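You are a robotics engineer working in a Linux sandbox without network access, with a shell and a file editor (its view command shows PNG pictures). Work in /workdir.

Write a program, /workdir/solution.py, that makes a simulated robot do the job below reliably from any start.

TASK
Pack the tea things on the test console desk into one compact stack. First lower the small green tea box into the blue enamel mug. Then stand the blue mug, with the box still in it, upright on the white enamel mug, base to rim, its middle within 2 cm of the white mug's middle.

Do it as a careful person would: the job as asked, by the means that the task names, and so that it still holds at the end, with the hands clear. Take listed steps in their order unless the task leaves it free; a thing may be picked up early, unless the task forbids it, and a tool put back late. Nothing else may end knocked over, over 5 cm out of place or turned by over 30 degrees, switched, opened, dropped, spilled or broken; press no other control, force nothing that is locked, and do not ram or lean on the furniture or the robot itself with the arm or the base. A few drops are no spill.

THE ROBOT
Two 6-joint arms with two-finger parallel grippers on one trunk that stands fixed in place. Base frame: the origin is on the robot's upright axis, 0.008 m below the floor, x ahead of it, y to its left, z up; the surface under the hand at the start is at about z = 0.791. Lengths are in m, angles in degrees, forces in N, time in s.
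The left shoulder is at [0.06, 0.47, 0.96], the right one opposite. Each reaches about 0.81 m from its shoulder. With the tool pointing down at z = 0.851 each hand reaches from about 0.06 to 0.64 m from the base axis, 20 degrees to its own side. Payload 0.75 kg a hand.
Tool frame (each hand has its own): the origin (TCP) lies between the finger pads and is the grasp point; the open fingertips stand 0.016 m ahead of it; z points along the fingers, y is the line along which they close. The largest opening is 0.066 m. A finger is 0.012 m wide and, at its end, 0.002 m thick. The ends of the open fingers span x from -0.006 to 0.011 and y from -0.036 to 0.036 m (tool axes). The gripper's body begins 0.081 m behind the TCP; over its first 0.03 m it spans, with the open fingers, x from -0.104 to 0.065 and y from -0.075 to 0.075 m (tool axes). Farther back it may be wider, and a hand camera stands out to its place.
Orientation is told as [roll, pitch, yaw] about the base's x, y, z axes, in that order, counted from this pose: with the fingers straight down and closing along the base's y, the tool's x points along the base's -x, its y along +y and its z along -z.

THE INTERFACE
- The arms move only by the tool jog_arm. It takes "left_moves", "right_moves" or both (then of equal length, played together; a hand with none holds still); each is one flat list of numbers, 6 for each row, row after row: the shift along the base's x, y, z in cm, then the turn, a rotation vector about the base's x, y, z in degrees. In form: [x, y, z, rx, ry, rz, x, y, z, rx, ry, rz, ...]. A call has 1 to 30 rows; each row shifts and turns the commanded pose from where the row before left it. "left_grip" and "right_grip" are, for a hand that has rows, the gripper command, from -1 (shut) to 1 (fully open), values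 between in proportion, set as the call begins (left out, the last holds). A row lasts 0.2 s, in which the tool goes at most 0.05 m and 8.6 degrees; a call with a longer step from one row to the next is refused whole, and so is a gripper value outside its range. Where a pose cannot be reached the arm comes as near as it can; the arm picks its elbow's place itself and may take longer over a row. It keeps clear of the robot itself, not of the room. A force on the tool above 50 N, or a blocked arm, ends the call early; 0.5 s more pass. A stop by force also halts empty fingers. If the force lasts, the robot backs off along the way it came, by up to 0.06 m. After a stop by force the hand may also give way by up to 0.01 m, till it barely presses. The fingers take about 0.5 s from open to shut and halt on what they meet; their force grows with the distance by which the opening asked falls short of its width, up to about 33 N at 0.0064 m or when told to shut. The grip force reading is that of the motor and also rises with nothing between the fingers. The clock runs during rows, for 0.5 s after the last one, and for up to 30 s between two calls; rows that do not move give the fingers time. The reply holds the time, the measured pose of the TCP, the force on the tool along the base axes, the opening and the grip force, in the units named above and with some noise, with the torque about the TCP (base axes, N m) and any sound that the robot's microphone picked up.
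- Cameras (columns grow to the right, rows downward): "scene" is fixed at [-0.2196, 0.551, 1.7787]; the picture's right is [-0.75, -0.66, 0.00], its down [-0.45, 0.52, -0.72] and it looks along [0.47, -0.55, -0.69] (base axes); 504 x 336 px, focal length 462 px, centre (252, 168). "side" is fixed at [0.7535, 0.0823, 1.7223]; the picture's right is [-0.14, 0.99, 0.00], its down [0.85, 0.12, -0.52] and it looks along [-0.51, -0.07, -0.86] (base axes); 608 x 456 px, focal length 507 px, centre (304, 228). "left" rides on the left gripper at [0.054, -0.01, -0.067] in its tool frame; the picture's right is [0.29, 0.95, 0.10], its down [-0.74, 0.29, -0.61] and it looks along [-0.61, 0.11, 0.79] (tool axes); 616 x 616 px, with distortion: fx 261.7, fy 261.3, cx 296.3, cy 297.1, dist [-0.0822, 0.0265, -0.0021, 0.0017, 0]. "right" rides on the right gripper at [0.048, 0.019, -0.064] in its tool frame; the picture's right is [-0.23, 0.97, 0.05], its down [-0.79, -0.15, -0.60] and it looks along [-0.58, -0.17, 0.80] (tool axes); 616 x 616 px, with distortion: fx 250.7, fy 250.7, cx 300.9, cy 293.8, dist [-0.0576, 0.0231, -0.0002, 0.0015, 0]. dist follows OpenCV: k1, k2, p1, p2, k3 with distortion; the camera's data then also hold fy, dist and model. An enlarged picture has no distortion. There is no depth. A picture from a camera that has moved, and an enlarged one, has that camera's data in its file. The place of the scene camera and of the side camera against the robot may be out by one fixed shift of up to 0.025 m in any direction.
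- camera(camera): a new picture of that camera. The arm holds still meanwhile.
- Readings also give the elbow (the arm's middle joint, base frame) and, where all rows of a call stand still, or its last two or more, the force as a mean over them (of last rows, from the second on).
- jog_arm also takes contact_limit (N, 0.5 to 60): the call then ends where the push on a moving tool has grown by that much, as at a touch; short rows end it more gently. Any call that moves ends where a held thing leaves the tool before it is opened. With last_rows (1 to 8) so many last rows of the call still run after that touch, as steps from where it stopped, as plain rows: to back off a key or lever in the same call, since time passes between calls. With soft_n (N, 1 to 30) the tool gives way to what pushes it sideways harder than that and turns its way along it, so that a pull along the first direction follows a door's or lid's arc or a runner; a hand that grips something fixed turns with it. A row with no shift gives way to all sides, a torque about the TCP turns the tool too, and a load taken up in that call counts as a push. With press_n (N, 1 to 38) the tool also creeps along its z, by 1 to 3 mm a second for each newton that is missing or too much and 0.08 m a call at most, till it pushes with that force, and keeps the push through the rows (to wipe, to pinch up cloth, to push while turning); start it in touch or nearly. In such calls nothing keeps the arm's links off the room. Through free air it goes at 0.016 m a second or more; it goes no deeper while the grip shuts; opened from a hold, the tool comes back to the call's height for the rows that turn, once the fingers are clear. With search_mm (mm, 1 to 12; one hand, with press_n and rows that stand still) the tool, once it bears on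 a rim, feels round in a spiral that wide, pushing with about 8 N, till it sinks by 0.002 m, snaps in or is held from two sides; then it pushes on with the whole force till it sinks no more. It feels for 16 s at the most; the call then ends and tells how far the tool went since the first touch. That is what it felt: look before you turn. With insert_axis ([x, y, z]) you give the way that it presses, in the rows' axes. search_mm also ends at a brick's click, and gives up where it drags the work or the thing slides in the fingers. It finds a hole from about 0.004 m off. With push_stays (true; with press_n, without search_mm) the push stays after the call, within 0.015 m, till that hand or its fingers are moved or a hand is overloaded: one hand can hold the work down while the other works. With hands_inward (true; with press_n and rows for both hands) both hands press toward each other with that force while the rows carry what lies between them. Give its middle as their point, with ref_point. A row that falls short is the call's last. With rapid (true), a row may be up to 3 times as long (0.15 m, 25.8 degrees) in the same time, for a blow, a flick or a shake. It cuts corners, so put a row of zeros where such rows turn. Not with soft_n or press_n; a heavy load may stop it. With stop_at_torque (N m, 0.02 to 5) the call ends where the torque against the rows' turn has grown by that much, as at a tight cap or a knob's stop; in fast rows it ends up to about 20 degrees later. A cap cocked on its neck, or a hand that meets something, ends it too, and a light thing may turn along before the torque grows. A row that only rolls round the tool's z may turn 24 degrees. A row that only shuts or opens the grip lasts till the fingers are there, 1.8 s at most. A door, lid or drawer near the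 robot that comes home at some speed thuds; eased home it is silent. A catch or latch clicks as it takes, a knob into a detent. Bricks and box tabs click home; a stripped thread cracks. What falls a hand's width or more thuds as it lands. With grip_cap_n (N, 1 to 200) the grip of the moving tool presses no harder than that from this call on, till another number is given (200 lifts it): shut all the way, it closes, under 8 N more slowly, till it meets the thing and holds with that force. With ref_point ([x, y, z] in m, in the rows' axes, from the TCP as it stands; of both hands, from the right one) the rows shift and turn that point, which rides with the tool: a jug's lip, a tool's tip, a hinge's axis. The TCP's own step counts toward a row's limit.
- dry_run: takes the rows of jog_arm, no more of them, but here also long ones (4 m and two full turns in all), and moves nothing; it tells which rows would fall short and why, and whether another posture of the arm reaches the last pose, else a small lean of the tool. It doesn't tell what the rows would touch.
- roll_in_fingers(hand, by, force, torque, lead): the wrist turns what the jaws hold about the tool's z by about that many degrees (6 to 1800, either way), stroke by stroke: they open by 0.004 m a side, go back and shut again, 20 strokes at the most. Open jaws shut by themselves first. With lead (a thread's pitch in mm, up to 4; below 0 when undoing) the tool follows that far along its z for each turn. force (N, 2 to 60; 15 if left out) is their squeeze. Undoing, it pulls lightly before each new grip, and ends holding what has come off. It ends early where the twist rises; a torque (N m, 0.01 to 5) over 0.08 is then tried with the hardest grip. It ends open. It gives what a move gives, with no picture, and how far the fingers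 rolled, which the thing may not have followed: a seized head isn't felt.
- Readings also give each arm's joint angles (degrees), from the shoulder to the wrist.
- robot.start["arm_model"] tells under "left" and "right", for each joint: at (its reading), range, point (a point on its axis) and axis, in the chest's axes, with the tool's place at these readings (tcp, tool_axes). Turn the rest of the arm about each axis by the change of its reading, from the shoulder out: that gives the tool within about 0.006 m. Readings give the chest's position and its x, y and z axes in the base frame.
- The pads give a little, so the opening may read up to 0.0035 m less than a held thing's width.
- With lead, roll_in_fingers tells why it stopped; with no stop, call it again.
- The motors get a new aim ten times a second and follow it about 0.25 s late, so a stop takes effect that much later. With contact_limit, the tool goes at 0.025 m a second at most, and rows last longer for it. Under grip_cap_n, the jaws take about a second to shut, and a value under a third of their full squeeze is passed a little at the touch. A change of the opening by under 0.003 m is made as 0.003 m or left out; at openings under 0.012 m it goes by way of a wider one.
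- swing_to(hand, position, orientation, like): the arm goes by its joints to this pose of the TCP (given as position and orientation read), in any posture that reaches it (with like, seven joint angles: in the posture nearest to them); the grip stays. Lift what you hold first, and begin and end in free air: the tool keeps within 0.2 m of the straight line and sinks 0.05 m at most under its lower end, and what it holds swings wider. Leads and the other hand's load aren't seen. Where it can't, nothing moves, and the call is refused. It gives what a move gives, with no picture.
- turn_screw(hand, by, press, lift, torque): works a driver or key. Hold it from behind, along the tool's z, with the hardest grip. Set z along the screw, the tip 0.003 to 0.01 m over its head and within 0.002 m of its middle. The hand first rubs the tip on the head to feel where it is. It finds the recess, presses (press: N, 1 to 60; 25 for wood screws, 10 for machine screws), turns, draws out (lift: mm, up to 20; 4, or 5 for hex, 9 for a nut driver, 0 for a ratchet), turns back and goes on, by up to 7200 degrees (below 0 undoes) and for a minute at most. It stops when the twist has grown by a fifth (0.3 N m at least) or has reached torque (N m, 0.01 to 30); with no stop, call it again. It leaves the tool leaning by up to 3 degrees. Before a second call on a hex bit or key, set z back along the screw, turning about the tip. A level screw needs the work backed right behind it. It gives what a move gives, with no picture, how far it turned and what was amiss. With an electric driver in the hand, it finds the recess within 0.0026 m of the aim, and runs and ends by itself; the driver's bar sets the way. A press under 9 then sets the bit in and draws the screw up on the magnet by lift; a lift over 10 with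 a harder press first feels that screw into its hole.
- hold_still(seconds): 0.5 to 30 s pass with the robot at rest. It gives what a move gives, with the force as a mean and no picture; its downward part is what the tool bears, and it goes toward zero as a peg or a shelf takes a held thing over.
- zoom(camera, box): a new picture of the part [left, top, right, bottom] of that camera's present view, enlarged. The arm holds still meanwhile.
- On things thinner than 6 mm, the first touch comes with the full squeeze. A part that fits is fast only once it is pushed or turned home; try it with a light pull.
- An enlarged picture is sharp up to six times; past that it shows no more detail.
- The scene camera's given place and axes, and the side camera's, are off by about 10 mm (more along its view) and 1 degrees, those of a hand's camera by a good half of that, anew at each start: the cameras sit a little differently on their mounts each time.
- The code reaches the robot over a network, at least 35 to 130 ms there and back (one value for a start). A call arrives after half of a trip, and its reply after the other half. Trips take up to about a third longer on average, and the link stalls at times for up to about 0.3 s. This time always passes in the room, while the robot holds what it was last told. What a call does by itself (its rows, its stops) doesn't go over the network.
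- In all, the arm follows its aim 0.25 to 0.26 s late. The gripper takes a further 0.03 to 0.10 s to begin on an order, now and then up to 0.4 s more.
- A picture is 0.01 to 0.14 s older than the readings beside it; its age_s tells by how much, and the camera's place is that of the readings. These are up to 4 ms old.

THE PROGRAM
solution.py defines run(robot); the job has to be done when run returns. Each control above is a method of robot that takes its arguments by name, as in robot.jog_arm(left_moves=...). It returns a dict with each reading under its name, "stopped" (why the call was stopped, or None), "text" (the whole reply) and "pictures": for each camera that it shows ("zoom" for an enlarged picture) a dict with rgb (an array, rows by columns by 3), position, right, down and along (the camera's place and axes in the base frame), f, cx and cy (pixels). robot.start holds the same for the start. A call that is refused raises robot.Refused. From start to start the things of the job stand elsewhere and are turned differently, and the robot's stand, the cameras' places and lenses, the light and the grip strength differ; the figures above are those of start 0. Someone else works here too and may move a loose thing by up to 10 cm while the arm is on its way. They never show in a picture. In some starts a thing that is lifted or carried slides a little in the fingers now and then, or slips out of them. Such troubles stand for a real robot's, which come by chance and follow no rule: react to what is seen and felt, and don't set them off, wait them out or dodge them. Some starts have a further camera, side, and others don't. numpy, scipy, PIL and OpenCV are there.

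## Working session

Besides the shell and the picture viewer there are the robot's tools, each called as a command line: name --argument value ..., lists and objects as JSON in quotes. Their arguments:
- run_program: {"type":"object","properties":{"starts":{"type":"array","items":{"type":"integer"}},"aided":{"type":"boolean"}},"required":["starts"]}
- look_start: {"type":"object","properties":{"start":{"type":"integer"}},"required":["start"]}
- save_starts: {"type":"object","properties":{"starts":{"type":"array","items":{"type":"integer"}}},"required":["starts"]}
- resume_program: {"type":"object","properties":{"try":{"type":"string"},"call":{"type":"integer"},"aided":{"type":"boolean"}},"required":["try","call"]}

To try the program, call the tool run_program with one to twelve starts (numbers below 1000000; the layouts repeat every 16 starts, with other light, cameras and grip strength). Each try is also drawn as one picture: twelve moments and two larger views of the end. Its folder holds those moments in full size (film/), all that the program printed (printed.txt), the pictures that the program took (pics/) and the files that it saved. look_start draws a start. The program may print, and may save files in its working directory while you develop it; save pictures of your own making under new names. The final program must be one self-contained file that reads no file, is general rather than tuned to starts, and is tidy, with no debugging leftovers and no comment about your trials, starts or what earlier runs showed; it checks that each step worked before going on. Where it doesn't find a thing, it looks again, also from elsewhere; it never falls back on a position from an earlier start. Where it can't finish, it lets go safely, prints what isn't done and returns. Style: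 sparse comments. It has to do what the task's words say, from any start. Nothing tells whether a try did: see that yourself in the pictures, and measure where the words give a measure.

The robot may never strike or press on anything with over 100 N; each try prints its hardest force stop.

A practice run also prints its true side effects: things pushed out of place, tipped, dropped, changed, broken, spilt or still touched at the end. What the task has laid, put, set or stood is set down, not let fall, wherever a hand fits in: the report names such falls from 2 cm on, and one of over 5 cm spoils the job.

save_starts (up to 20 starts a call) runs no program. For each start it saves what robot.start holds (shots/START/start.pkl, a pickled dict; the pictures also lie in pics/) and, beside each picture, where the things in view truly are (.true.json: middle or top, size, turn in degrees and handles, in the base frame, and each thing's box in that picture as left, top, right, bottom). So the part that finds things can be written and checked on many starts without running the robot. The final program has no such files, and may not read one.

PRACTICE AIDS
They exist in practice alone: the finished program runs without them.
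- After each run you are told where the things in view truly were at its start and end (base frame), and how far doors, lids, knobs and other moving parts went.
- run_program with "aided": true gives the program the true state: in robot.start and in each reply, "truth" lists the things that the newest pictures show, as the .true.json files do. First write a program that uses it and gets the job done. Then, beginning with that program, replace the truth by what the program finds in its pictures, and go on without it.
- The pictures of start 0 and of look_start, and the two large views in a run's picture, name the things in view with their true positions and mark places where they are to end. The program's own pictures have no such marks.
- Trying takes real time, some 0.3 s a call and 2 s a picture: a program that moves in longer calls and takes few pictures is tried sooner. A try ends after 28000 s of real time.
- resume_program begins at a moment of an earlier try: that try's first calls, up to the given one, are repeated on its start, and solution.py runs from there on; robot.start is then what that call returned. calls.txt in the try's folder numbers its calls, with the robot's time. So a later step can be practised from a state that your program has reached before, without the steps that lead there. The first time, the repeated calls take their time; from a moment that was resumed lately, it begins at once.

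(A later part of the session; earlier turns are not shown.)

```bash
cd /workdir && cat src/e_plan.py src/f_task.py
```

```text
# ---------------------------------------------------------------- planning

CLUTTER_HEIGHT = 0.03
PAD = np.array([0.002, 0.0, 0.009])
BOX_DEPTH, RIM_DEPTH = 0.024, 0.018
ROOM = {"box": 0.022, "blue": 0.013}
RELEASE = 0.01
RISE = {"box": MUG_HEIGHT + 0.02, "blue": 0.042}
HOVER = 0.05

PALM_POINTS = np.concatenate([solid.points(step) for solid, step in zip(PALM, (0.045, 0.05, 0.07))])
FOREARM_POINTS = LINK.points(0.1)
MUG_POINTS = np.r_[ring(WALL_OUTER, 0, 10), ring(RIM_RADIUS, MUG_HEIGHT, 10), HANDLE[2::2]]

# tool: the tool in the thing's axes before it shuts; held: the thing in the tool's axes after it.
Grasp = namedtuple("Grasp", "tool held width cost")
Plan = namedtuple("Plan", "cost hand grasp goal")


def finger_points(opening, count=5):
    finger = np.linspace(FINGER_TIP, FINGER_KNEE, count).reshape(-1, 3) + (0, opening / 2, 0)
    return np.r_[finger, finger * (1, -1, 1)]


def arm_points(world, hand, tools, extra=np.zeros((0, 3))):
    """Points on the hand's body and the forearm, and extra ones that ride with the tool."""
    arm = world.arms[hand]
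    local = np.r_[PALM_POINTS, apply(world.mount(hand), HAND_CAMERA.hull.points), extra]
    return np.concatenate([apply(tools, local), apply(arm.links(arm.solve(tools)[0])[1], FOREARM_POINTS)], -2)


def thing_points(world, name):
    return (corners(-BOX_HALF, BOX_HALF) if name == "box" else MUG_POINTS) * world.size(name)


def box_distance(world, points):
    pose = world.pose("box")
    return (np.abs((points - pose[:3, 3]) @ pose[:3, :3]) - BOX_HALF * world.size("box")).max(-1)


def clearance(world, points, things, floor=CLUTTER_HEIGHT):
    """Least distance of each set of points from the furniture, the flask and the named things."""
    size = world.size()

    def upright(foot, radius, height):
        return np.maximum(norm(points[..., :2] - foot[:2]) - radius * size, points[..., 2] - foot[2] - height * size)

    gaps = [points[..., 2] - world.desk() - floor, (world.panel[:3, 3] - points) @ world.panel[:3, 0], STAND.distance(points)]
    gaps += [upright(foot, FLASK_RADIUS, FLASK_HEIGHT) for foot in world.flasks]
    for name in things:
        pose = world.pose(name)
        if name == "box":
            gaps.append(box_distance(world, points))
        else:
            gaps += [upright(pose[:3, 3], RIM_RADIUS, MUG_HEIGHT), upright(point(pose, (0.064 * size, 0, 0)), 0.017, 0.078)]
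    return np.min(gaps, axis=(0, -1))


def barrier(value, easy, hard):
    """A cost that begins where a value falls under `easy` and forbids going under `hard`."""
    return np.where(value < hard, np.inf, np.maximum((easy - value) / (easy - hard), 0) ** 2)


def backed_off(tool, rise):
    way = UP - tool[..., :3, 2]
    return shifted(tool, rise * way / way[..., 2:])


def posture_cost(world, hand, tools, things):
    # Near full stretch the joints' friction reads as a force large enough to stop the arm.
    arm = world.arms[hand]
    q, spare = arm.solve(tools)
    slack = np.minimum(q - arm.limits[:, 0], arm.limits[:, 1] - q).min(-1)
    cost = 14 * barrier(spare, 0.07, 0.01) + 3 * barrier(slack, 25 * DEG, 8 * DEG) + 2 * barrier(q[..., 4], 35 * DEG, 12 * DEG)
    cost += 4 * barrier(-tools[..., 2, 2], 1.05, 0.5)
    able = np.isfinite(cost)
    points = arm_points(world, hand, tools[able])
    cost[able] += 14 * barrier(clearance(world, points, things, 0.015), 0.03, 0.002)
    cost[able] += 3 * barrier(points[..., 2].min(-1) - world.desk(), 0.12, 0.015)
    return cost


def pick_costs(world, hand, name, grasps):
    tools = world.pose(name) @ np.array([grasp.tool for grasp in grasps])
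    cost = np.maximum(*(posture_cost(world, hand, backed_off(tools, rise), world.things) for rise in (0, HOVER)))
    fingers = apply(tools, np.array([finger_points(min(grasp.width + ROOM[name], FULL_OPENING)) for grasp in grasps]))
    cost += 6 * barrier(clearance(world, fingers, world.apart_from(name), -0.01), 0.015, -0.002)
    return cost + [grasp.cost for grasp in grasps]


def place_costs(world, hand, name, helds, goals):
    """Cost of each way of holding a thing (rows) at each goal (columns)."""
    tools = goals @ inverse(np.array(helds))[:, None]
    return np.maximum(*(posture_cost(world, hand, shifted(tools, rise * UP), world.apart_from(name)) for rise in (0, RISE[name])))


def plan_transfer(world, name, grasps, goals, goal_costs):
    plans = []
    for hand in HANDS:
        pick = pick_costs(world, hand, name, grasps)
        for k in np.argsort(pick)[:120]:
            costs = pick[k] + place_costs(world, hand, name, [grasps[k].held], goals)[0] + goal_costs
            plans.append(Plan(costs.min(), hand, grasps[k], goals[costs.argmin()]))
    return min(plans, key=lambda plan: plan.cost)


def pinch(contact, closing, pitch):
    """The tool pose with the pads at a point, closing along a line and leaning about it."""
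    across = unit(np.cross(closing, -UP))
    R = np.stack([across, closing, np.cross(across, closing)], 1) @ about(1, pitch)
    return frame(contact - R @ PAD, R)


def release_height(world, held, width):
    """How far over the mug's floor the box is when the fingers can go no deeper past the rim."""
    size = world.size()
    fingers = apply(inverse(held), finger_points(width + RELEASE, 20)) / size + (MUG_FLOOR + BOX_HALF[2]) * UP
    return size * (MUG_HEIGHT - fingers[norm(fingers[:, :2]) > RIM_RADIUS - 0.002, 2].min(initial=1))


def box_grasps(world):
    """Grasps near the box's upper end, or near either end if it lies; some are a little askew."""
    pose, half, grasps = world.pose("box"), BOX_HALF * world.size("box"), []
    ends = [end for end in (pose, pose @ frame(R=about(0, np.pi))) if end[2, 2] > -0.3]
    for end, axis, sign, pitch in itertools.product(ends, (0, 1), (1, -1), np.arange(-56, 57, 7) * DEG):
        if abs(end[2, axis]) > 0.5:
            continue
        depth = BOX_DEPTH * np.cos(pitch) * (1 if axis == 1 else 0.75)
        tool = pinch(point(end, (half[2] - depth) * UP), sign * end[:3, axis], pitch)
        held, width = inverse(tool) @ end, 2 * half[axis]
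        cost = 6 * (axis == 0) + 4 * barrier(-release_height(world, held, width), 0, -0.014)
        for roll, twist in itertools.product((0, -6, 6, -13, 13), (0, -10, 10, -20, 20)) if axis == 1 else [(0, 0)]:
            askew = frame(PAD, about(0, roll * DEG) @ turn(tool[2, :3] * twist * DEG)) @ frame(-PAD)
            grasps.append(Grasp(inverse(pose) @ tool @ askew, held, width, cost + 0.04 * roll ** 2 + 0.015 * twist ** 2))
    return grasps


def rim_pinch(size, sign, pitch):
    """The tool, in a mug's axes, shut as far as the curved wall lets it; and its opening then."""
    tool = pinch((MUG_HEIGHT * size - RIM_DEPTH * np.cos(pitch) ** 2) * UP, np.array([sign, 0.0, 0.0]), pitch)
    edges = np.linspace(FINGER_TIP[:2], FINGER_KNEE[:2], 20)
    face = apply(tool, np.linspace(edges[:, 0], edges[:, 1], 5).reshape(-1, 3))
    face = face[face[:, 2] < MUG_HEIGHT * size]
    shifts = np.linspace(-0.02, 0.02, 41)
    along, toe = face[:, 1] + shifts[:, None], np.abs(face[:, 0])
    inner = (np.sqrt(np.maximum((WALL_INNER * size) ** 2 - along ** 2, 0)) + toe).min(1)
    outer = (np.sqrt(np.maximum((WALL_OUTER * size) ** 2 - along ** 2, 0)) - toe).max(1)
    k = (outer - inner).argmin()
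    return shifted(tool, ((inner[k] + outer[k]) / 2, shifts[k], 0)), outer[k] - inner[k]


def rim_grasps(world, angles):
    """Grasps of the blue mug's wall, at these angles from its handle."""
    pinches = [rim_pinch(world.size(), sign, pitch) for sign in (1, -1) for pitch in np.arange(-45, 46, 9) * DEG]
    grasps = []
    for angle, (tool, width) in itertools.product(angles, pinches):
        tool = frame(R=about(2, angle)) @ tool
        to_handle = norm(apply(tool, finger_points(width + ROOM["blue"], 8))[:, None] - HANDLE * world.size()).min()
        grasps.append(Grasp(tool, inverse(tool), width, 3 * barrier(to_handle, 0.035, 0.014) + 300 * width))
    return grasps


def rim_grasps_beside_box(world):
    blue, grasps = world.pose("blue"), []
    for grasp in rim_grasps(world, yaw_of(inverse(blue) @ world.pose("box")) + np.array([78, 90, 102, -78, -90, -102]) * DEG):
        room = box_distance(world, apply(blue @ grasp.tool, finger_points(grasp.width + ROOM["blue"], 12))).min()
        grasps.append(grasp._replace(cost=grasp.cost + 8 * barrier(room, 0.004, -0.02)))
    return grasps


def stack_goals(world):
    """Poses of the blue mug on the white one; with the handles in line, so are the mugs' middles."""
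    turns = np.arange(-48, 49, 12) * DEG
    return world.pose("white") @ frame(STACK_STEP * world.size() * UP, about(2, turns)), 4 * turns ** 2


def stacking_costs(world, grasps, starts):
    """Cost of stacking the blue mug with each grasp (rows) from each pose (columns)."""
    helds, (goals, goal_costs) = [grasp.held for grasp in grasps], stack_goals(world)
    costs = [place_costs(world, hand, "blue", helds, starts)
             + (place_costs(world, hand, "blue", helds, goals) + goal_costs).min(1, keepdims=True) for hand in HANDS]
    return np.min(costs, axis=0) + [[grasp.cost] for grasp in grasps]


def box_goals(world):
    """Poses of the box in the blue mug, rated by how well the mug can be taken beside it afterwards."""
    blue, angles = world.pose("blue"), np.arange(24) * 15 * DEG
    later = stacking_costs(world, rim_grasps(world, angles + np.pi / 2), blue[None]).reshape(2, 12, -1).min((0, 2))
    centre = (MUG_FLOOR * world.size() + BOX_HALF[2] * world.size("box")) * UP
    return blue @ frame(centre, about(2, angles)), np.tile(later.clip(None, 14), 2)


def relay_goals(world, views, grasps):
    """Bare places of the desk on the way to the white mug, where the blue one can be taken anew."""
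    blue, white = world.pose("blue")[:3, 3], world.pose("white")[:3, 3]
    spots = [blue] + [spot for spot in np.linspace(blue, white, 7)[1:5] if is_bare(world, views, spot)]
    goals = [frame(spot, about(2, np.arange(12) * 30 * DEG)) for spot in spots]
    later = np.concatenate([stacking_costs(world, grasps, each).min(0) for each in goals])
    goals = np.concatenate(goals)
    return goals, later + 5 * barrier(clearance(world, apply(goals, thing_points(world, "blue")), ["white"], -1), 0.04, 0.012)


def plan_route(world, hand, goal):
    """Tool poses along the clearest of some arched ways to a goal; a load stays level on it."""
    arm, start, load = world.arms[hand], world.tool(hand), world.borne_by(hand)
    first, last = arm.solve(np.array([start, goal]))[0]
    count = int(np.clip(12 + 40 * norm(goal[:3, 3] - start[:3, 3]) + 4 * np.abs(last - first).max(), 12, 27))
    share = np.linspace(0, 1, count)[:, None]
    progress = share * share * (3 - 2 * share)
    R = arm.forward(first + progress * (last - first))[:, :3, :3]
    if load:
        ups = unit(start[2, :3] + progress * (goal[2, :3] - start[2, :3]))
        R = np.array([turn(np.cross(each @ up, UP)) @ each for each, up in zip(R, ups)])
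    straight = start[:3, 3] + progress * (goal[:3, 3] - start[:3, 3])
    sideways = unit(np.cross(UP, goal[:3, 3] - start[:3, 3]))
    riding = [apply(inverse(start) @ world.pose(name), thing_points(world, name)) for name in load]
    riding = np.concatenate(riding + [finger_points(world.opening(hand))])

    def cost(route):
        q, spare = arm.solve(route)
        if np.abs(np.diff(q, axis=0)).max() > 45 * DEG or spare.min() < min(0.02, spare[0], spare[-1]) - 0.003:
            return np.inf
        clear = clearance(world, arm_points(world, hand, route, riding), world.apart_from(hand))
        if (q < arm.limits[:, 0]).any() or (q > arm.limits[:, 1]).any() or clear.min() < min(0.008, clear[0], clear[-1]) - 0.002:
            return np.inf
        length = norm(np.diff(route[:, :3, 3], axis=0)).sum()
        return length + 2500 * np.mean((0.045 - clear).clip(0) ** 2 + (0.045 - spare).clip(0) ** 2)

    routes = [frame(straight + np.sin(np.pi * share) * (up * UP + side * sideways - back * world.panel[:3, 0]), R)
              for up in (0, 0.03, 0.06, 0.1, 0.15, 0.22) for side in (0, -0.04, 0.04, -0.1, 0.1) for back in (0, 0.04, 0.1)]
    best = min(routes, key=cost)
    if not np.isfinite(cost(best)):
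        raise Setback("no clear way was found")
    dbg("route", hand, clearance(world, arm_points(world, hand, best, riding), world.apart_from(hand))[::2].round(3) * 1000)  #D
    return best


# ---------------------------------------------------------------- the job

LABELS = {"blue": "blue mug", "white": "white mug", "box": "tea box"}
SQUEEZE = {"box": 9, "blue": 200}


def box_in_mug(world):
    if not {"box", "blue"} <= set(world.things):
        return False
    centre = (inverse(world.pose("blue")) @ world.pose("box"))[:3, 3]
    return norm(centre[:2]) < 0.02 and centre[2] < (MUG_FLOOR + BOX_HALF[2]) * world.size() + 0.012


def stacked(world):
    if not {"blue", "white"} <= set(world.things):
        return False
    foot = world.pose("blue")[:3, 3] - world.pose("white")[:3, 3]
    return norm(foot[:2]) < 0.012 and abs(foot[2] - STACK_STEP * world.size()) < 0.008 and tilt_of(world.pose("blue")) < 7 * DEG


class Job(Body):
    def __init__(self, robot):
        super().__init__(robot)
        self.post = {}

    def take_post(self, hand, which):
        if self.post.get(hand) != which:
            self.sweep(hand, self.lookout(hand, which))
            self.post[hand] = which

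    def begin(self):
        for hand in HANDS:
            self.anchor(hand)
            self.line(hand, shifted(self.world.tool(hand), 0.04 * UP))
            self.take_post(hand, 0)
        views = [self.picture(camera) for camera in list(self.whole)]
        self.world.observe([view for view in views if view.camera in HANDS], ["fingers"])
        self.search(views)

    def missing(self):
        return [name for name in LABELS if name not in self.world.things]

    def search(self, views=None):
        """Look afresh for whatever is missing."""
        world, names = self.world, self.missing()
        views = views or [self.picture(camera) for camera in list(self.whole)]
        find_mugs(world, views, [name for name in names if name != "box"])
        if "box" in names:
            find_box(world, views)
        for name in [name for name in names if name in world.things]:
            close = self.close_ups([name])
            if world.observe(close, [name]):
                world.forget(name)
            elif name != "box":
                find_handle(world, close, name)
        if box_in_mug(world) and "box" in names:
            world.put("box", world.pose("box"), spread(0.002, 0.002, 2, 3), "blue")
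        if world.panel is None and not self.missing():
            find_flasks(world, views)
            find_panel(world, views)
        dbg_state(self)  #D

    def survey(self):
        for which in range(len(LOOKOUTS)):
            if self.missing():
                for hand in HANDS:
                    if not self.world.borne_by(hand):
                        self.take_post(hand, which)
                self.search()
        if self.missing():
            raise Setback("the " + " and the ".join(map(LABELS.get, self.missing())) + " can't be seen")

    def watch(self, names):
        """Check on things in enlarged pictures; those that have gone are forgotten."""
        world = self.world
        views = self.close_ups(names)
        for name in names:
            held = world.things[name][0] in HANDS
            world.loosen(name, spread(0.001, 0.001, 1.5, 1.5) if held else spread(0.0005, 0.0001, 0.1, 0.5))
        lost = world.observe(views, names)
        for name in lost:
            held = world.things[name][0] in HANDS
            world.loosen(name, spread(0.007, 0.007, 9, 9) if held else spread(0.006, 0.002, 3, 6))
        for name in lost and world.observe(views, lost):
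            dbg("LOST", name)  #D
            world.forget(name)
        dbg_state(self)  #D

    def travel(self, hand, goal):
        route = plan_route(self.world, hand, goal)
        self.make_room(hand, route)
        self.post[hand] = None
        self.follow(hand, self.joints_for(hand, route[1:]))

    def make_room(self, hand, route):
        world, idle = self.world, OTHER[hand]

        def cloud(hand, q):
            _, fore, tool = world.arms[hand].links(q)
            tips = np.r_[BULK_POINTS, ring(0.08, 0.03, 8), finger_points(FULL_OPENING)]
            return np.concatenate([apply(tool, tips), apply(fore, FOREARM_POINTS)], -2).reshape(-1, 3)

        busy = cKDTree(cloud(hand, world.arms[hand].solve(route)[0]))
        rooms = [min(busy.query(cloud(idle, self.lookout(idle, k)))[0].min(), 0.07) for k in range(len(LOOKOUTS))]
        self.take_post(idle, int(np.argmax(rooms)))

    def withdraw(self, hand):
        self.line(hand, backed_off(self.world.tool(hand), HOVER), 0.01)
        self.travel(hand, self.world.arms[hand].forward(self.lookout(hand)))
        self.post[hand] = 0
        self.grip(hand, FULL_OPENING)

    def pick(self, hand, name, grasp):
        world = self.world

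        def target(rise):
            return backed_off(world.pose(name) @ grasp.tool, rise)

        self.grip(hand, grasp.width + ROOM[name])
        self.travel(hand, target(HOVER + 0.015))
        for rise in (0.032, 0.0, 0.0):
            self.watch([name])
            dbg("pick err", gap(world.tool(hand), target(0)) * MM)  #D
            self.settle(hand, target(rise))
        self.grip(hand, 0, SQUEEZE[name])
        dbg("width", world.opening(hand), round(grasp.width, 4), world.reading[hand + "_grip_force"])  #D
        world.put(name, world.tool(hand) @ grasp.held, spread(0.003, 0.003, 4, 4), hand)
        self.line(hand, backed_off(world.tool(hand), 0.04), 0.01)
        self.watch([name])
        dbg("held", gap(inverse(world.tool(hand)) @ world.pose(name), grasp.held) * MM, world.opening(hand))  #D

    def place(self, hand, name, goals):
        world = self.world
        support = "blue" if name == "box" else "white"

        def held():
            return inverse(world.tool(hand)) @ world.pose(name)

        def target(rise):
            return shifted(world.pose(support) @ seat @ inverse(held()), rise * UP)

        poses, costs = goals(world)
        seat = inverse(world.pose(support)) @ poses[(place_costs(world, hand, name, held()[None], poses)[0] + costs).argmin()]
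        self.travel(hand, target(RISE[name]))
        for rise in (RISE[name] - 0.015, 0.012, -0.002):
            self.watch([name, support] if rise > 0 else [name])
            if support not in world.things:
                self.search()
                return self.place(hand, name, goals)
            dbg("place err", gap(world.pose(name), world.pose(support) @ seat) * MM, world.opening(hand))  #D
            self.line(hand, target(rise), 0.006)
            if rise > 0:
                self.settle(hand, target(rise))
        self.watch([name])
        dbg("final err", gap(world.pose(name), world.pose(support) @ seat) * MM)  #D
        self.grip(hand, world.opening(hand) + 0.012)
        world.put(name, world.pose(support) @ seat, spread(0.003, 0.003, 3, 4), "blue" if name == "box" else "desk")
        self.withdraw(hand)
        self.watch(["blue", "box"])

    def recover(self):
        for hand in HANDS:
            if self.post[hand] is None:
                if self.world.borne_by(hand) and self.world.opening(hand) > 0.002:
                    raise RuntimeError("holding")
                self.world.forget(hand)
                self.withdraw(hand)
                self.anchor(hand)

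    def work(self):
        world = self.world
        self.begin()
        for _ in range(6):
            try:
                self.survey()
                if not box_in_mug(world):
                    name, grasps, goals = "box", box_grasps(world), box_goals
                elif not stacked(world):
                    name, grasps, goals = "blue", rim_grasps_beside_box(world, world.pose("blue")), stack_goals
                else:
                    return print("Done.")
                cost, hand, grasp, _ = plan_transfer(world, name, grasps, goals(world))
                dbg("plan", name, round(cost, 1), hand, round(np.arccos(-(world.pose(name) @ grasp.tool)[2, 2]) / DEG))  #D
                if not np.isfinite(cost):
                    raise RuntimeError("no plan")
                self.pick(hand, name, grasp)
                self.place(hand, name, goals)
            except Setback as trouble:
                print("Setback:", trouble)
                dbg("SETBACK", trouble)  #D
                self.recover()


def run(robot):
    Job(robot).work()
```

```bash
cd /workdir && for f in build.sh dev/common.py dev/dbg.py dev/logger.py dev/harvest.py dev/plansim.py dev/replay.py dev/calls.py dev/mont.py; do echo "### $f"; cat $f; done; ls dev/cases | head -30; ls
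```

```text
### build.sh
cd /workdir
if [ "$1" = final ]; then cat src/*.py | grep -v '#D$' > solution.py; else cat src/*.py $1 dev/dbg.py dev/logger.py > solution.py; fi
python3 -m py_compile solution.py
### dev/common.py
import glob,pickle,json,sys,time,os
sys.path.insert(0,'/workdir/dev')
for _f in sorted(glob.glob('/workdir/src/*.py')): exec(compile(open(_f).read(),_f,'exec'))
from mont import mont
np.set_printoptions(precision=2,suppress=True,linewidth=220)
def truth_of(things):
    out={}
    mugs=sorted([t for t in things if 'mug' in t['name']],key=lambda t:-t['centre'][1]-10*(t['centre'][2]))
    if len(mugs)==2:
        for n,t in zip(('blue','white'),mugs):
            s=sum(t['size'])/(.1242+.09+.0842); R=about(2,t['yaw']*DEG)
            out[n]=frame(np.array(t['centre'])-R@[HANDLE_OFFSET*s,0,MUG_HEIGHT*s/2],R); out['size']=s
        out['desk']=(out['white'][2,3]*2+t['foot_top_z'][0])/3
    for t in things:
        if 'tea box' in t['name']: out['box']=frame(t['centre'],about(2,t['yaw']*DEG))
        if 'flask' in t['name']: out['flask']=np.array(t['centre'])
    return out
def shot(s):
    d=pickle.load(open(f'/workdir/shots/{s}/start.pkl','rb')); T={}
    for f in glob.glob(f'/workdir/shots/{s}/pics/*.true.json'):
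        for t in json.load(open(f))['things']: T[(t['name'],tuple(t['centre']))]=t
    return d,truth_of(list(T.values())),list(T.values())
def draw(im,view,name,pose,size,col,K=1,hidden=None):
    for pts,*_ in outline(name,inverse(pose)[:3,3],size):
        P=apply(pose,pts)
        if hidden is not None: P=P[~hidden(P)]
        for u in (view.pixels(P)+.5)*K-.5:
            if abs(u).max()<5000: cv2.circle(im,(int(round(u[0])),int(round(u[1]))),1,col,-1)
def none(p): return np.zeros(len(p),bool)
from PIL import Image
MM=np.array([1000]*3+[1/DEG]*3)
def dbg(*a): print(*a)
def load(run):
    run=glob.glob(f'/workdir/runs/{run}')[0]
    log=pickle.load(open(run+'/log.pkl','rb'))
    files=sorted(f for f in glob.glob(run+'/pics/*.png') if not os.path.basename(f).startswith('000'))
    k=0
    for n,a,r in log[1:]:
        if isinstance(r,str): continue
        for c,p in r['pictures'].items():
            assert files[k].endswith(c+'.png'),(files[k],c)
            p['file']=files[k]; k+=1
    return log
def with_rgb(r):
    return {**r,'pictures':{c:({**p,'rgb':np.array(Image.open(p['file']).convert('RGB'))} if 'rgb' not in p else p) for c,p in r['pictures'].items()}}
class Replay:
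    class Refused(Exception): pass
    class End(BaseException): pass
    def __init__(s,run): s.log=load(run); s.start=s.log[0][2]; s.k=0
    def __getattr__(s,n):
        def f(**k):
            s.k+=1
            if s.k>=len(s.log) or s.log[s.k][0]!=n or s.log[s.k][1].get('camera')!=k.get('camera'): raise s.End((s.k,n))
            r=s.log[s.k][2]
            if isinstance(r,str): raise s.Refused(r)
            return with_rgb(r)
        return f
exec(open('/workdir/dev/dbg.py').read())
_arms=None
def world_of(st):
    global _arms
    import copy
    if _arms is None: d=shot(0)[0]; _arms={h:Arm(h,d) for h in HANDS}
    w=World.__new__(World); w.__dict__.update(copy.deepcopy(st)); w.arms=_arms; return w
def view_of(c,p):
    rgb=np.array(Image.open(p['file']).convert('RGB')); v=View(c,{**p,'rgb':rgb}); v.rgb=rgb; return v
def cases(pat='*'):
    for f in sorted(glob.glob(f'/workdir/dev/cases/{pat}.pkl')):
        for c in pickle.load(open(f,'rb')):
            c['run']=os.path.basename(f)[:-4]; yield c
### dev/dbg.py
def dbg_sightings(world,S,held):
    H={(s.view.camera,s.name):s for s in held}
    dbg('  see',' | '.join(n+': '+' '.join(f"{s.view.camera[:2]}{H.get((s.view.camera,n),s).matched}/{H.get((s.view.camera,n),s).expected}{'' if (s.view.camera,n) in H else 'x'}" for s in S if s.name==n) for n in dict.fromkeys(s.name for s in S)))
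def dbg_state(job):
    w=job.world
    dbg('  #%d'%(job.robot.k if 'k' in job.robot.__dict__ else len(job.robot.log)-1),' '.join('%s %s y%.0f t%.1f'%(n,np.round(point(w.pose(n),np.array([HANDLE_OFFSET,0,MUG_HEIGHT/2])*w.size()*(n!='box'))*1000,1),yaw_of(w.pose(n))/DEG,tilt_of(w.pose(n))/DEG) for n in sorted(w.things)),'s%.3f'%w.size())
### dev/logger.py


# ======== development only
import pickle as _pk, time as _time, traceback as _tb
class _Log:
    def __init__(s, robot):
        s.robot, s.start, s.Refused = robot, robot.start, robot.Refused; s.log=[('start',{},robot.start)]
    def __getattr__(s, n):
        def f(**k):
            try: r = getattr(s.robot, n)(**k)
            except s.robot.Refused as e:
                dbg('REFUSED', n, e); s.log.append((n,k,str(e))); raise
            s.log.append((n, k, {**r,'pictures':{c:{a:b for a,b in p.items() if a!='rgb'} for c,p in r['pictures'].items()}}))
            if r.get('stopped'): dbg('STOPPED', r['stopped'])
            for key in r:
                if 'sound' in key or 'heard' in key: dbg('SOUND', key, r[key])
            return r
        return f
_F=[]
def dbg(*a):
    if not _F: _F.append(open('dbg.txt','w')); np.set_printoptions(precision=1,suppress=True,linewidth=200)
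    print(*a,file=_F[0],flush=True)
MM=np.array([1000]*3+[1/DEG]*3)
_run=run
def run(robot):
    L=_Log(robot); t=_time.time(); c=_time.process_time()
    try: _run(L)
    finally:
        dbg('real',round(_time.time()-t),'cpu',round(_time.process_time()-c)); _pk.dump(L.log,open('log.pkl','wb'))
### dev/harvest.py
# harvest.py run...: replays runs with their own code and stores each first-pass sighting problem
import sys,copy
exec(open('/workdir/dev/common.py').read())
os.makedirs('/workdir/dev/cases',exist_ok=True)
for path in sorted(sum((glob.glob('/workdir/runs/'+a) for a in sys.argv[1:]),[])):
    name=os.path.basename(path)
    if os.path.exists(f'/workdir/dev/cases/{name}.pkl'): continue
    G={'dbg':lambda *a:None,'dbg_state':lambda j:None,'dbg_sightings':lambda *a:None,'MM':MM}
    exec(open(path+'/solution.py').read().split('def dbg_sightings')[0],G)
    R=Replay(name); cases=[]
    vi=G['View'].__init__
    def vi2(s,c,p,vi=vi): vi(s,c,p); s.pic={k:v for k,v in p.items() if k!='rgb'}
    G['View'].__init__=vi2
    ob=G['World'].observe
    def state(w): return copy.deepcopy({k:v for k,v in w.__dict__.items() if k!='arms'})
    def ob2(w,views,names,ob=ob):
        before=state(w); r=ob(w,views,names)
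        cases.append(dict(k=R.k,before=before,after=state(w),names=list(names),views=[(v.camera,v.pic) for v in views])); return r
    G['World'].observe=ob2
    try: G['run'](R)
    except (R.End,Exception) as e: print(name,'end',repr(e))
    print(name,len(cases),R.k,len(R.log)-1)
    pickle.dump(cases,open(f'/workdir/dev/cases/{name}.pkl','wb'))
### dev/plansim.py
exec(open('/workdir/dev/common.py').read())
def tilt(T): return round(np.arccos(-T[2,2])/DEG)
def surveys(pat='*'):
    last=None
    for c in cases(pat):
        if c['names']==['fingers']: n=0
        n+=1
        if n==4: yield c['run'],c['after']
def info(w,name,p):
    T=w.pose(name)@p.grasp.tool; G=p.goal@inverse(p.grasp.held); arm=w.arms[p.hand]
    A=np.array([T,backed_off(T,HOVER),G,shifted(G,RISE[name]*UP)])
    return f"{name} {p.cost:.1f} {p.hand[0]} tilt {tilt(T)} gc {p.grasp.cost:.1f} w {p.grasp.width*1000:.1f} sp {(arm.solve(A)[1]*1000).astype(int)} cl {(clearance(w,arm_points(w,p.hand,A),w.apart_from(name))*1000).astype(int)}"
if __name__=='__main__':
  for name,st in surveys(sys.argv[1]):
    w=world_of(st); t=time.time(); s=int(name.split('start')[1])
    log=load(name); views=[view_of(a['camera'],r['pictures'][a['camera']]) for n,a,r in log[:11] if n=='camera']
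    d_=dbg; dbg=lambda *a:None; find_flasks(w,views); dbg=d_; T=shot(s%16)[1]
    print(name,'flask err',((np.array(w.flasks)-w.pose('box')[:3,3])-(T['flask']-T['box'][:3,3]))[:,:2].ravel()*1000,[bool(is_bare(w,views,x)) for x in np.linspace(w.pose('blue')[:3,3],w.pose('white')[:3,3],7)[1:5]])
    p=plan_transfer(w,'box',box_grasps(w),*box_goals(w)); print('  ',info(w,'box',p),round(time.time()-t,1))
    w.put('box',p.goal,ON_DESK,'blue'); g=rim_grasps_beside_box(w)
    p=plan_transfer(w,'blue',g,*stack_goals(w)); print('  ',info(w,'blue',p),round(time.time()-t,1))
    if p.cost>6: p=plan_transfer(w,'blue',g,*relay_goals(w,views,g)); print('   relay',info(w,'blue',p),round(time.time()-t,1))
### dev/replay.py
# usage: replay.py run call[,call...] [own]   draws the sightings made at these calls
import sys
exec(open('/workdir/dev/common.py').read())
run_=sys.argv[1]; calls=[int(c) for c in sys.argv[2].split(',')]
if 'own' in sys.argv:
    exec(open(glob.glob(f'/workdir/runs/{run_}')[0]+'/solution.py').read().split('# ======== development only')[0])
R=Replay(run_); ims=[]
if 'v' not in sys.argv:
    def dbg(*a): pass
_ds=dbg_sightings
def dbg_sightings(world,S,held):
    _ds(world,S,held)
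    if R.k in calls:
        for view in dict.fromkeys(s.view for s in S):
            im=view.rgb.copy()
            for s in [s for s in S if s.view is view]:
                h=[x for x in held if x.view is view and x.name==s.name]
                hid=world.hider(view,s.name)
                draw(im,view,s.name,*world.expect(view,s.name),(0,255,255),hidden=hid)
                s=h[0] if h else s
                draw(im,view,s.name,s.pose,s.size,(0,255,0) if h else (255,0,0),hidden=hid)
            ims.append(im)
        if R.k==max(calls): raise R.End('done')
_vi=View.__init__
def vi(s,c,p): _vi(s,c,p); s.rgb=np.array(p['rgb'],np.uint8)
View.__init__=vi
try: run(R)
except R.End as e: print('end',e)
if ims: mont(ims,4 if len(ims)>4 else 2,500 if len(ims)>4 else 650)
### dev/calls.py
exec(open('/workdir/dev/common.py').read())
log=load(sys.argv[1]); a,b=int(sys.argv[2]),int(sys.argv[3]); h=sys.argv[4]
for k in range(a,min(b+1,len(log))):
    n,A,r=log[k]
    if isinstance(r,str): print(k,r); continue
    if n in('zoom','camera'): continue
    print(k,n,len(A.get(h+'_moves',[]))//6,np.array(r[h+'_position'])*1000,r[h+'_contact_force'],r[h+'_gripper_width'],r[h+'_grip_force'],np.delete(r[h+'_joint angles'],2),r['text'].split('\n')[0][:160] if 'all rows' not in r['text'][:30] else '')
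if len(sys.argv)>5: print(log[int(sys.argv[5])][2]['text'])
### dev/mont.py
import sys
from PIL import Image
def mont(fs,cols,w,out='/tmp/a.png'):
    ims=[Image.open(f) if isinstance(f,str) else Image.fromarray(f) for f in fs]
    h=max(int(w*i.size[1]/i.size[0]) for i in ims)
    rows=(len(ims)+cols-1)//cols
    M=Image.new('RGB',(w*cols,h*rows))
    for k,i in enumerate(ims): M.paste(i.resize((w,int(w*i.size[1]/i.size[0])),Image.LANCZOS),(w*(k%cols),h*(k//cols)))
    M.save(out)
if __name__=='__main__':
    mont(sys.argv[3:],int(sys.argv[1]),int(sys.argv[2]))
006_start2.pkl
006_start6.pkl
007_start0.pkl
007_start1.pkl
007_start10.pkl
007_start13.pkl
007_start3.pkl
007_start5.pkl
007_start7.pkl
007_start8.pkl
__pycache__
build.sh
dev
pics
runs
shots
solution.py
src
start0
summ.py
```

```bash
cd /workdir && sed -i 's/find_flasks(w,views); dbg=d_;/find_flasks(w,views); find_panel(w,views); dbg=d_;/' dev/plansim.py && python3 dev/plansim.py '*'
```

```text
006_start2 flask err [-2.93 -0.33] [False, False, True, False]
   box 3.7 l tilt 14 gc 0.0 w 33.7 sp [100 102 115 102] cl [ 34  48  31 106] 1.6
   blue 4.0 r tilt 9 gc 2.8 w 2.8 sp [ 72  68 226 216] cl [ 28  58  73 113] 1.8
006_start6 flask err [  -0.55   -1.68 -174.5  -793.02] [False, True, True, True]
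   box 2.7 l tilt 14 gc 0.0 w 34.4 sp [179 179 141 124] cl [ 33  36  34 124] 1.7
   blue 4.7 r tilt 27 gc 2.6 w 4.6 sp [ 59  57 201 190] cl [ 29  60  84 123] 1.9
007_start0 flask err [  -1.05   -2.69 -129.35 -751.33] [False, True, True, False]
   box 9.9 l tilt 35 gc 6.0 w 58.4 sp [ 64  69 123  95] cl [ 60  83  40 116] 1.5
   blue 2.2 r tilt 27 gc 1.4 w 3.8 sp [74 75 90 75] cl [ 55 105  97 139] 1.7
007_start1 flask err [-1.3  -2.12] [False, False, True, False]
   box 11.1 l tilt 36 gc 2.9 w 37.9 sp [ 54  56 161 128] cl [ 36  67  39 117] 1.4
   blue 6.4 r tilt 45 gc 1.6 w 4.5 sp [ 55  67 260 240] cl [ 55 100  80 122] 1.6
   relay blue 3.1 l tilt 18 gc 1.4 w 3.4 sp [186 174  94  83] cl [ 89 137  77 111] 2.2
007_start10 flask err [-2.31 -1.67] [True, True, True, True]
   box 8.2 l tilt 21 gc 1.5 w 32.9 sp [ 83  76 182 176] cl [23 31 25 53] 1.3
   blue 4.7 r tilt 36 gc 1.8 w 4.3 sp [101 108  64  61] cl [ 41  51  82 124] 1.5
007_start13 flask err [ 0.58 -2.18] [False, True, True, True]
   box 11.3 l tilt 22 gc 1.5 w 33.0 sp [55 47 43 35] cl [27 35 52 86] 1.3
   blue 1.8 r tilt 9 gc 1.4 w 2.7 sp [117 115  68  61] cl [ 81  95 107 149] 1.5
007_start3 flask err [  -2.57   -0.41 -163.07 -696.93] [False, False, False, False]
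   box 4.0 l tilt 21 gc 0.0 w 33.7 sp [ 80  89 160 150] cl [54 65 33 77] 1.7
   blue 3.5 r tilt 18 gc 2.3 w 3.2 sp [ 69  73 242 232] cl [42 74 30 71] 1.9
007_start5 flask err [ 0.49 -2.01] [False, True, True, True]
   box 3.7 r tilt 21 gc 0.0 w 34.8 sp [105 108  65  50] cl [28 46 28 83] 1.5
   blue 3.1 r tilt 18 gc 1.8 w 3.3 sp [ 76  78 419 393] cl [ 25  51  76 118] 1.6
007_start7 flask err [-2.39 -0.87] [True, True, True, True]
   box 8.7 l tilt 21 gc 0.0 w 38.0 sp [161 153 241 197] cl [ 16  35  53 115] 1.4
   blue 5.8 r tilt 45 gc 1.6 w 4.5 sp [66 78 93 79] cl [ 41  89  67 109] 1.6
007_start8 flask err [ 0.89 -3.33] [True, True, True, True]
   box 26.4 l tilt 7 gc 7.4 w 34.5 sp [ 83  82 163 145] cl [  2   6  28 114] 1.5
   blue 5.7 r tilt 27 gc 2.1 w 3.7 sp [ 50  50 281 268] cl [ 26  57  82 114] 1.7
```

```bash
cd /workdir && ls runs | tail -20; ls runs/007_start8 runs/007_start8/pics; python3 dev/mont.py 2 700 runs/007_start8/pics/00[1-4]*.png
```

```text
002_start4
004_start0
004_start14
004_start3
004_start9
005_start1
005_start2
006_start2
006_start6
007_start0
007_start1
007_start10
007_start13
007_start3
007_start5
007_start7
007_start8
runs/007_start8:
calls.txt
dbg.txt
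film
film.png
log.pkl
pics
printed.txt
solution.py

runs/007_start8/pics:
000_left.json
000_left.png
000_right.json
000_right.png
000_scene.json
000_scene.png
000_side.json
000_side.png
009_scene.json
009_scene.png
010_right.json
010_right.png
011_left.json
011_left.png
012_side.json
012_side.png
013_zoom.json
013_zoom.png
014_zoom.json
014_zoom.png
015_zoom.json
015_zoom.png
016_zoom.json
016_zoom.png
017_zoom.json
017_zoom.png
018_zoom.json
018_zoom.png
019_zoom.json
019_zoom.png
020_zoom.json
020_zoom.png
021_zoom.json
021_zoom.png
022_zoom.json
022_zoom.png
023_zoom.json
023_zoom.png
024_zoom.json
024_zoom.pngTraceback (most recent call last):
  File "/workdir/dev/mont.py", line 11, in <module>
    mont(sys.argv[3:],int(sys.argv[1]),int(sys.argv[2]))
    ~~~~^^^^^^^^^^^^^^^^^^^^^^^^^^^^^^^^^^^^^^^^^^^^^^^^
  File "/workdir/dev/mont.py", line 4, in mont
    ims=[Image.open(f) if isinstance(f,str) else Image.fromarray(f) for f in fs]
         ~~~~~~~~~~^^^
    fp = builtins.open(filename, "rb")
FileNotFoundError: [Errno 2] No such file or directory: 'runs/007_start8/pics/00[1-4]*.png'
```

View /tmp/a.png

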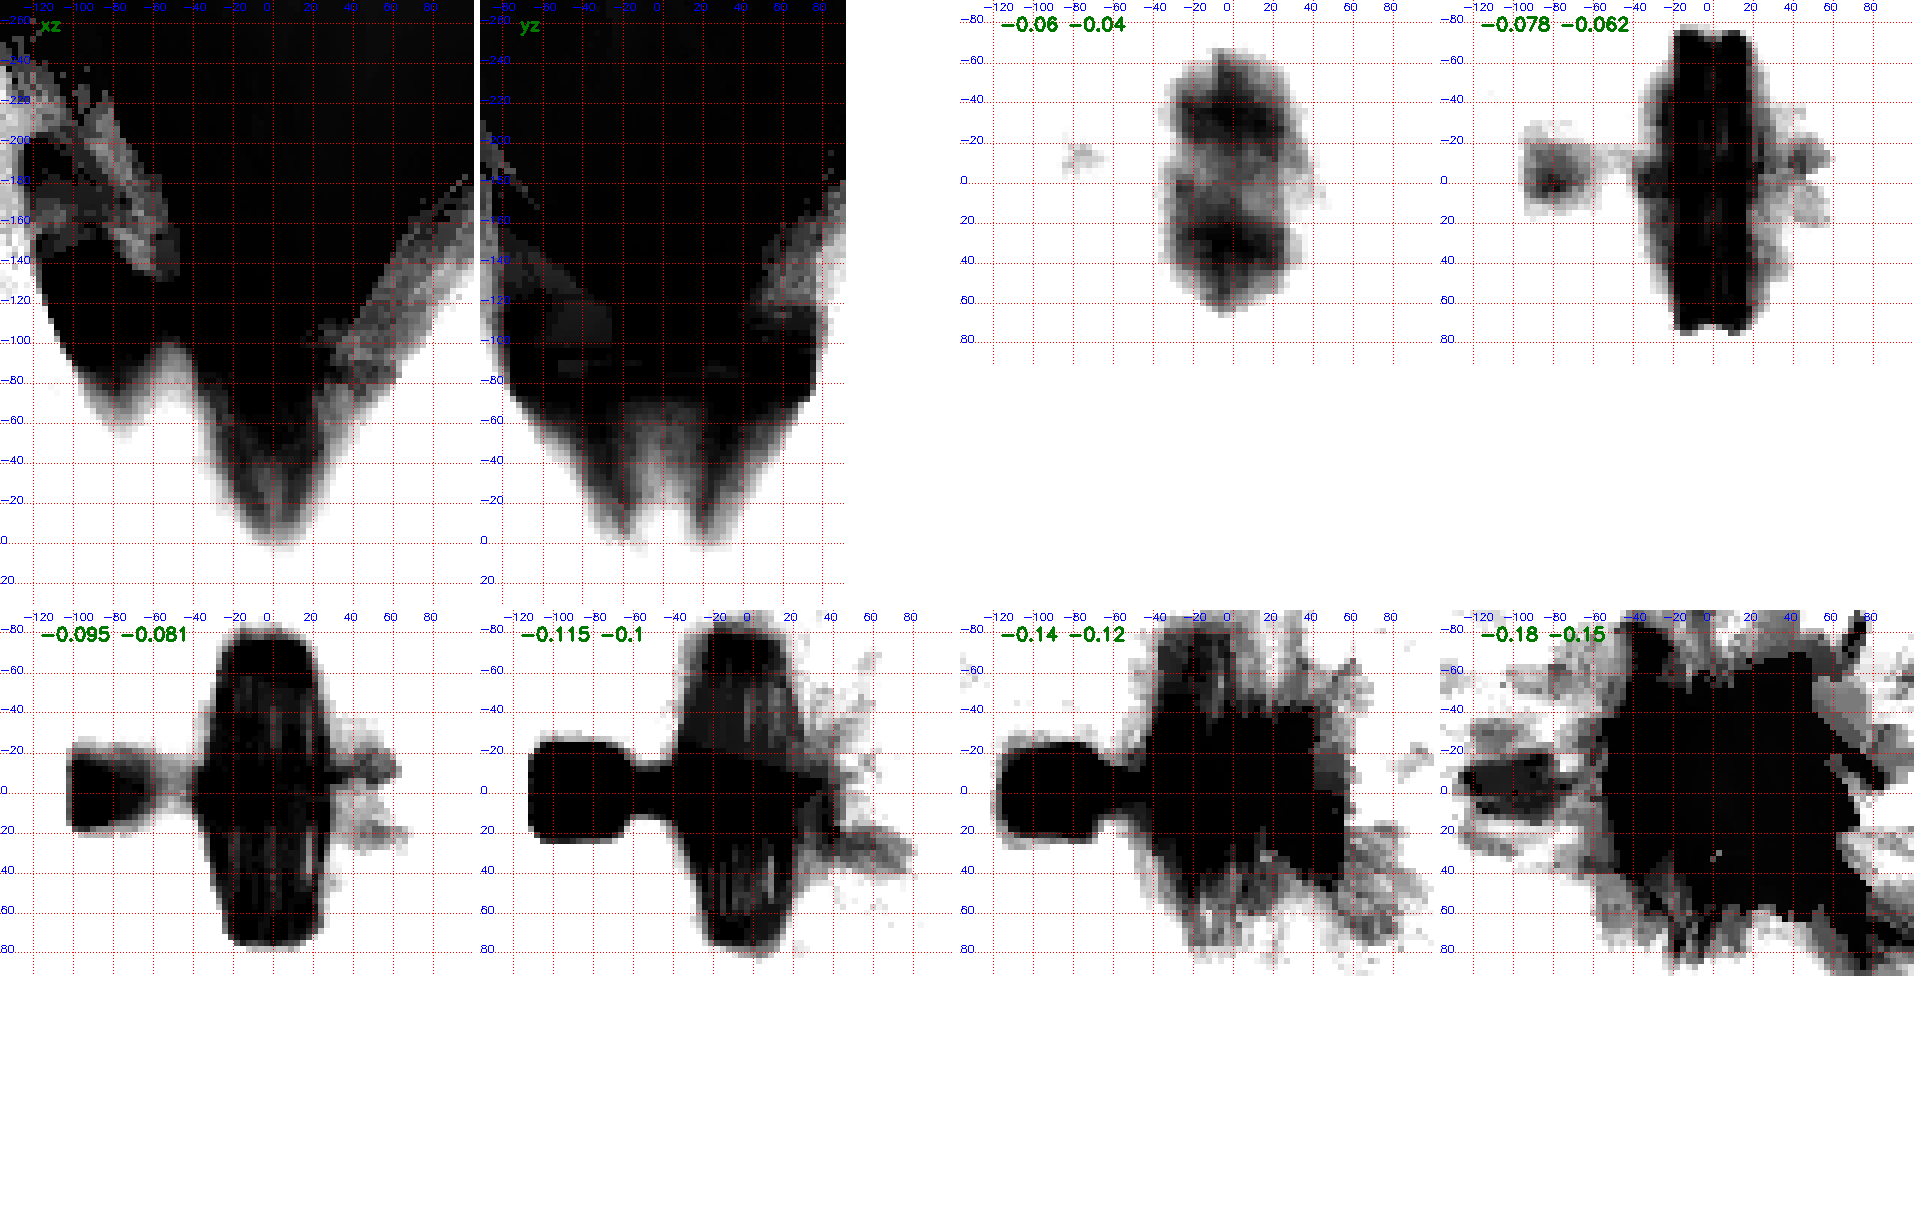

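```bash
cd /workdir && python3 dev/mont.py 2 560 runs/007_start8/pics/009_scene.png runs/007_start8/pics/01[0-2]*.png
```

```text
(no output)
```

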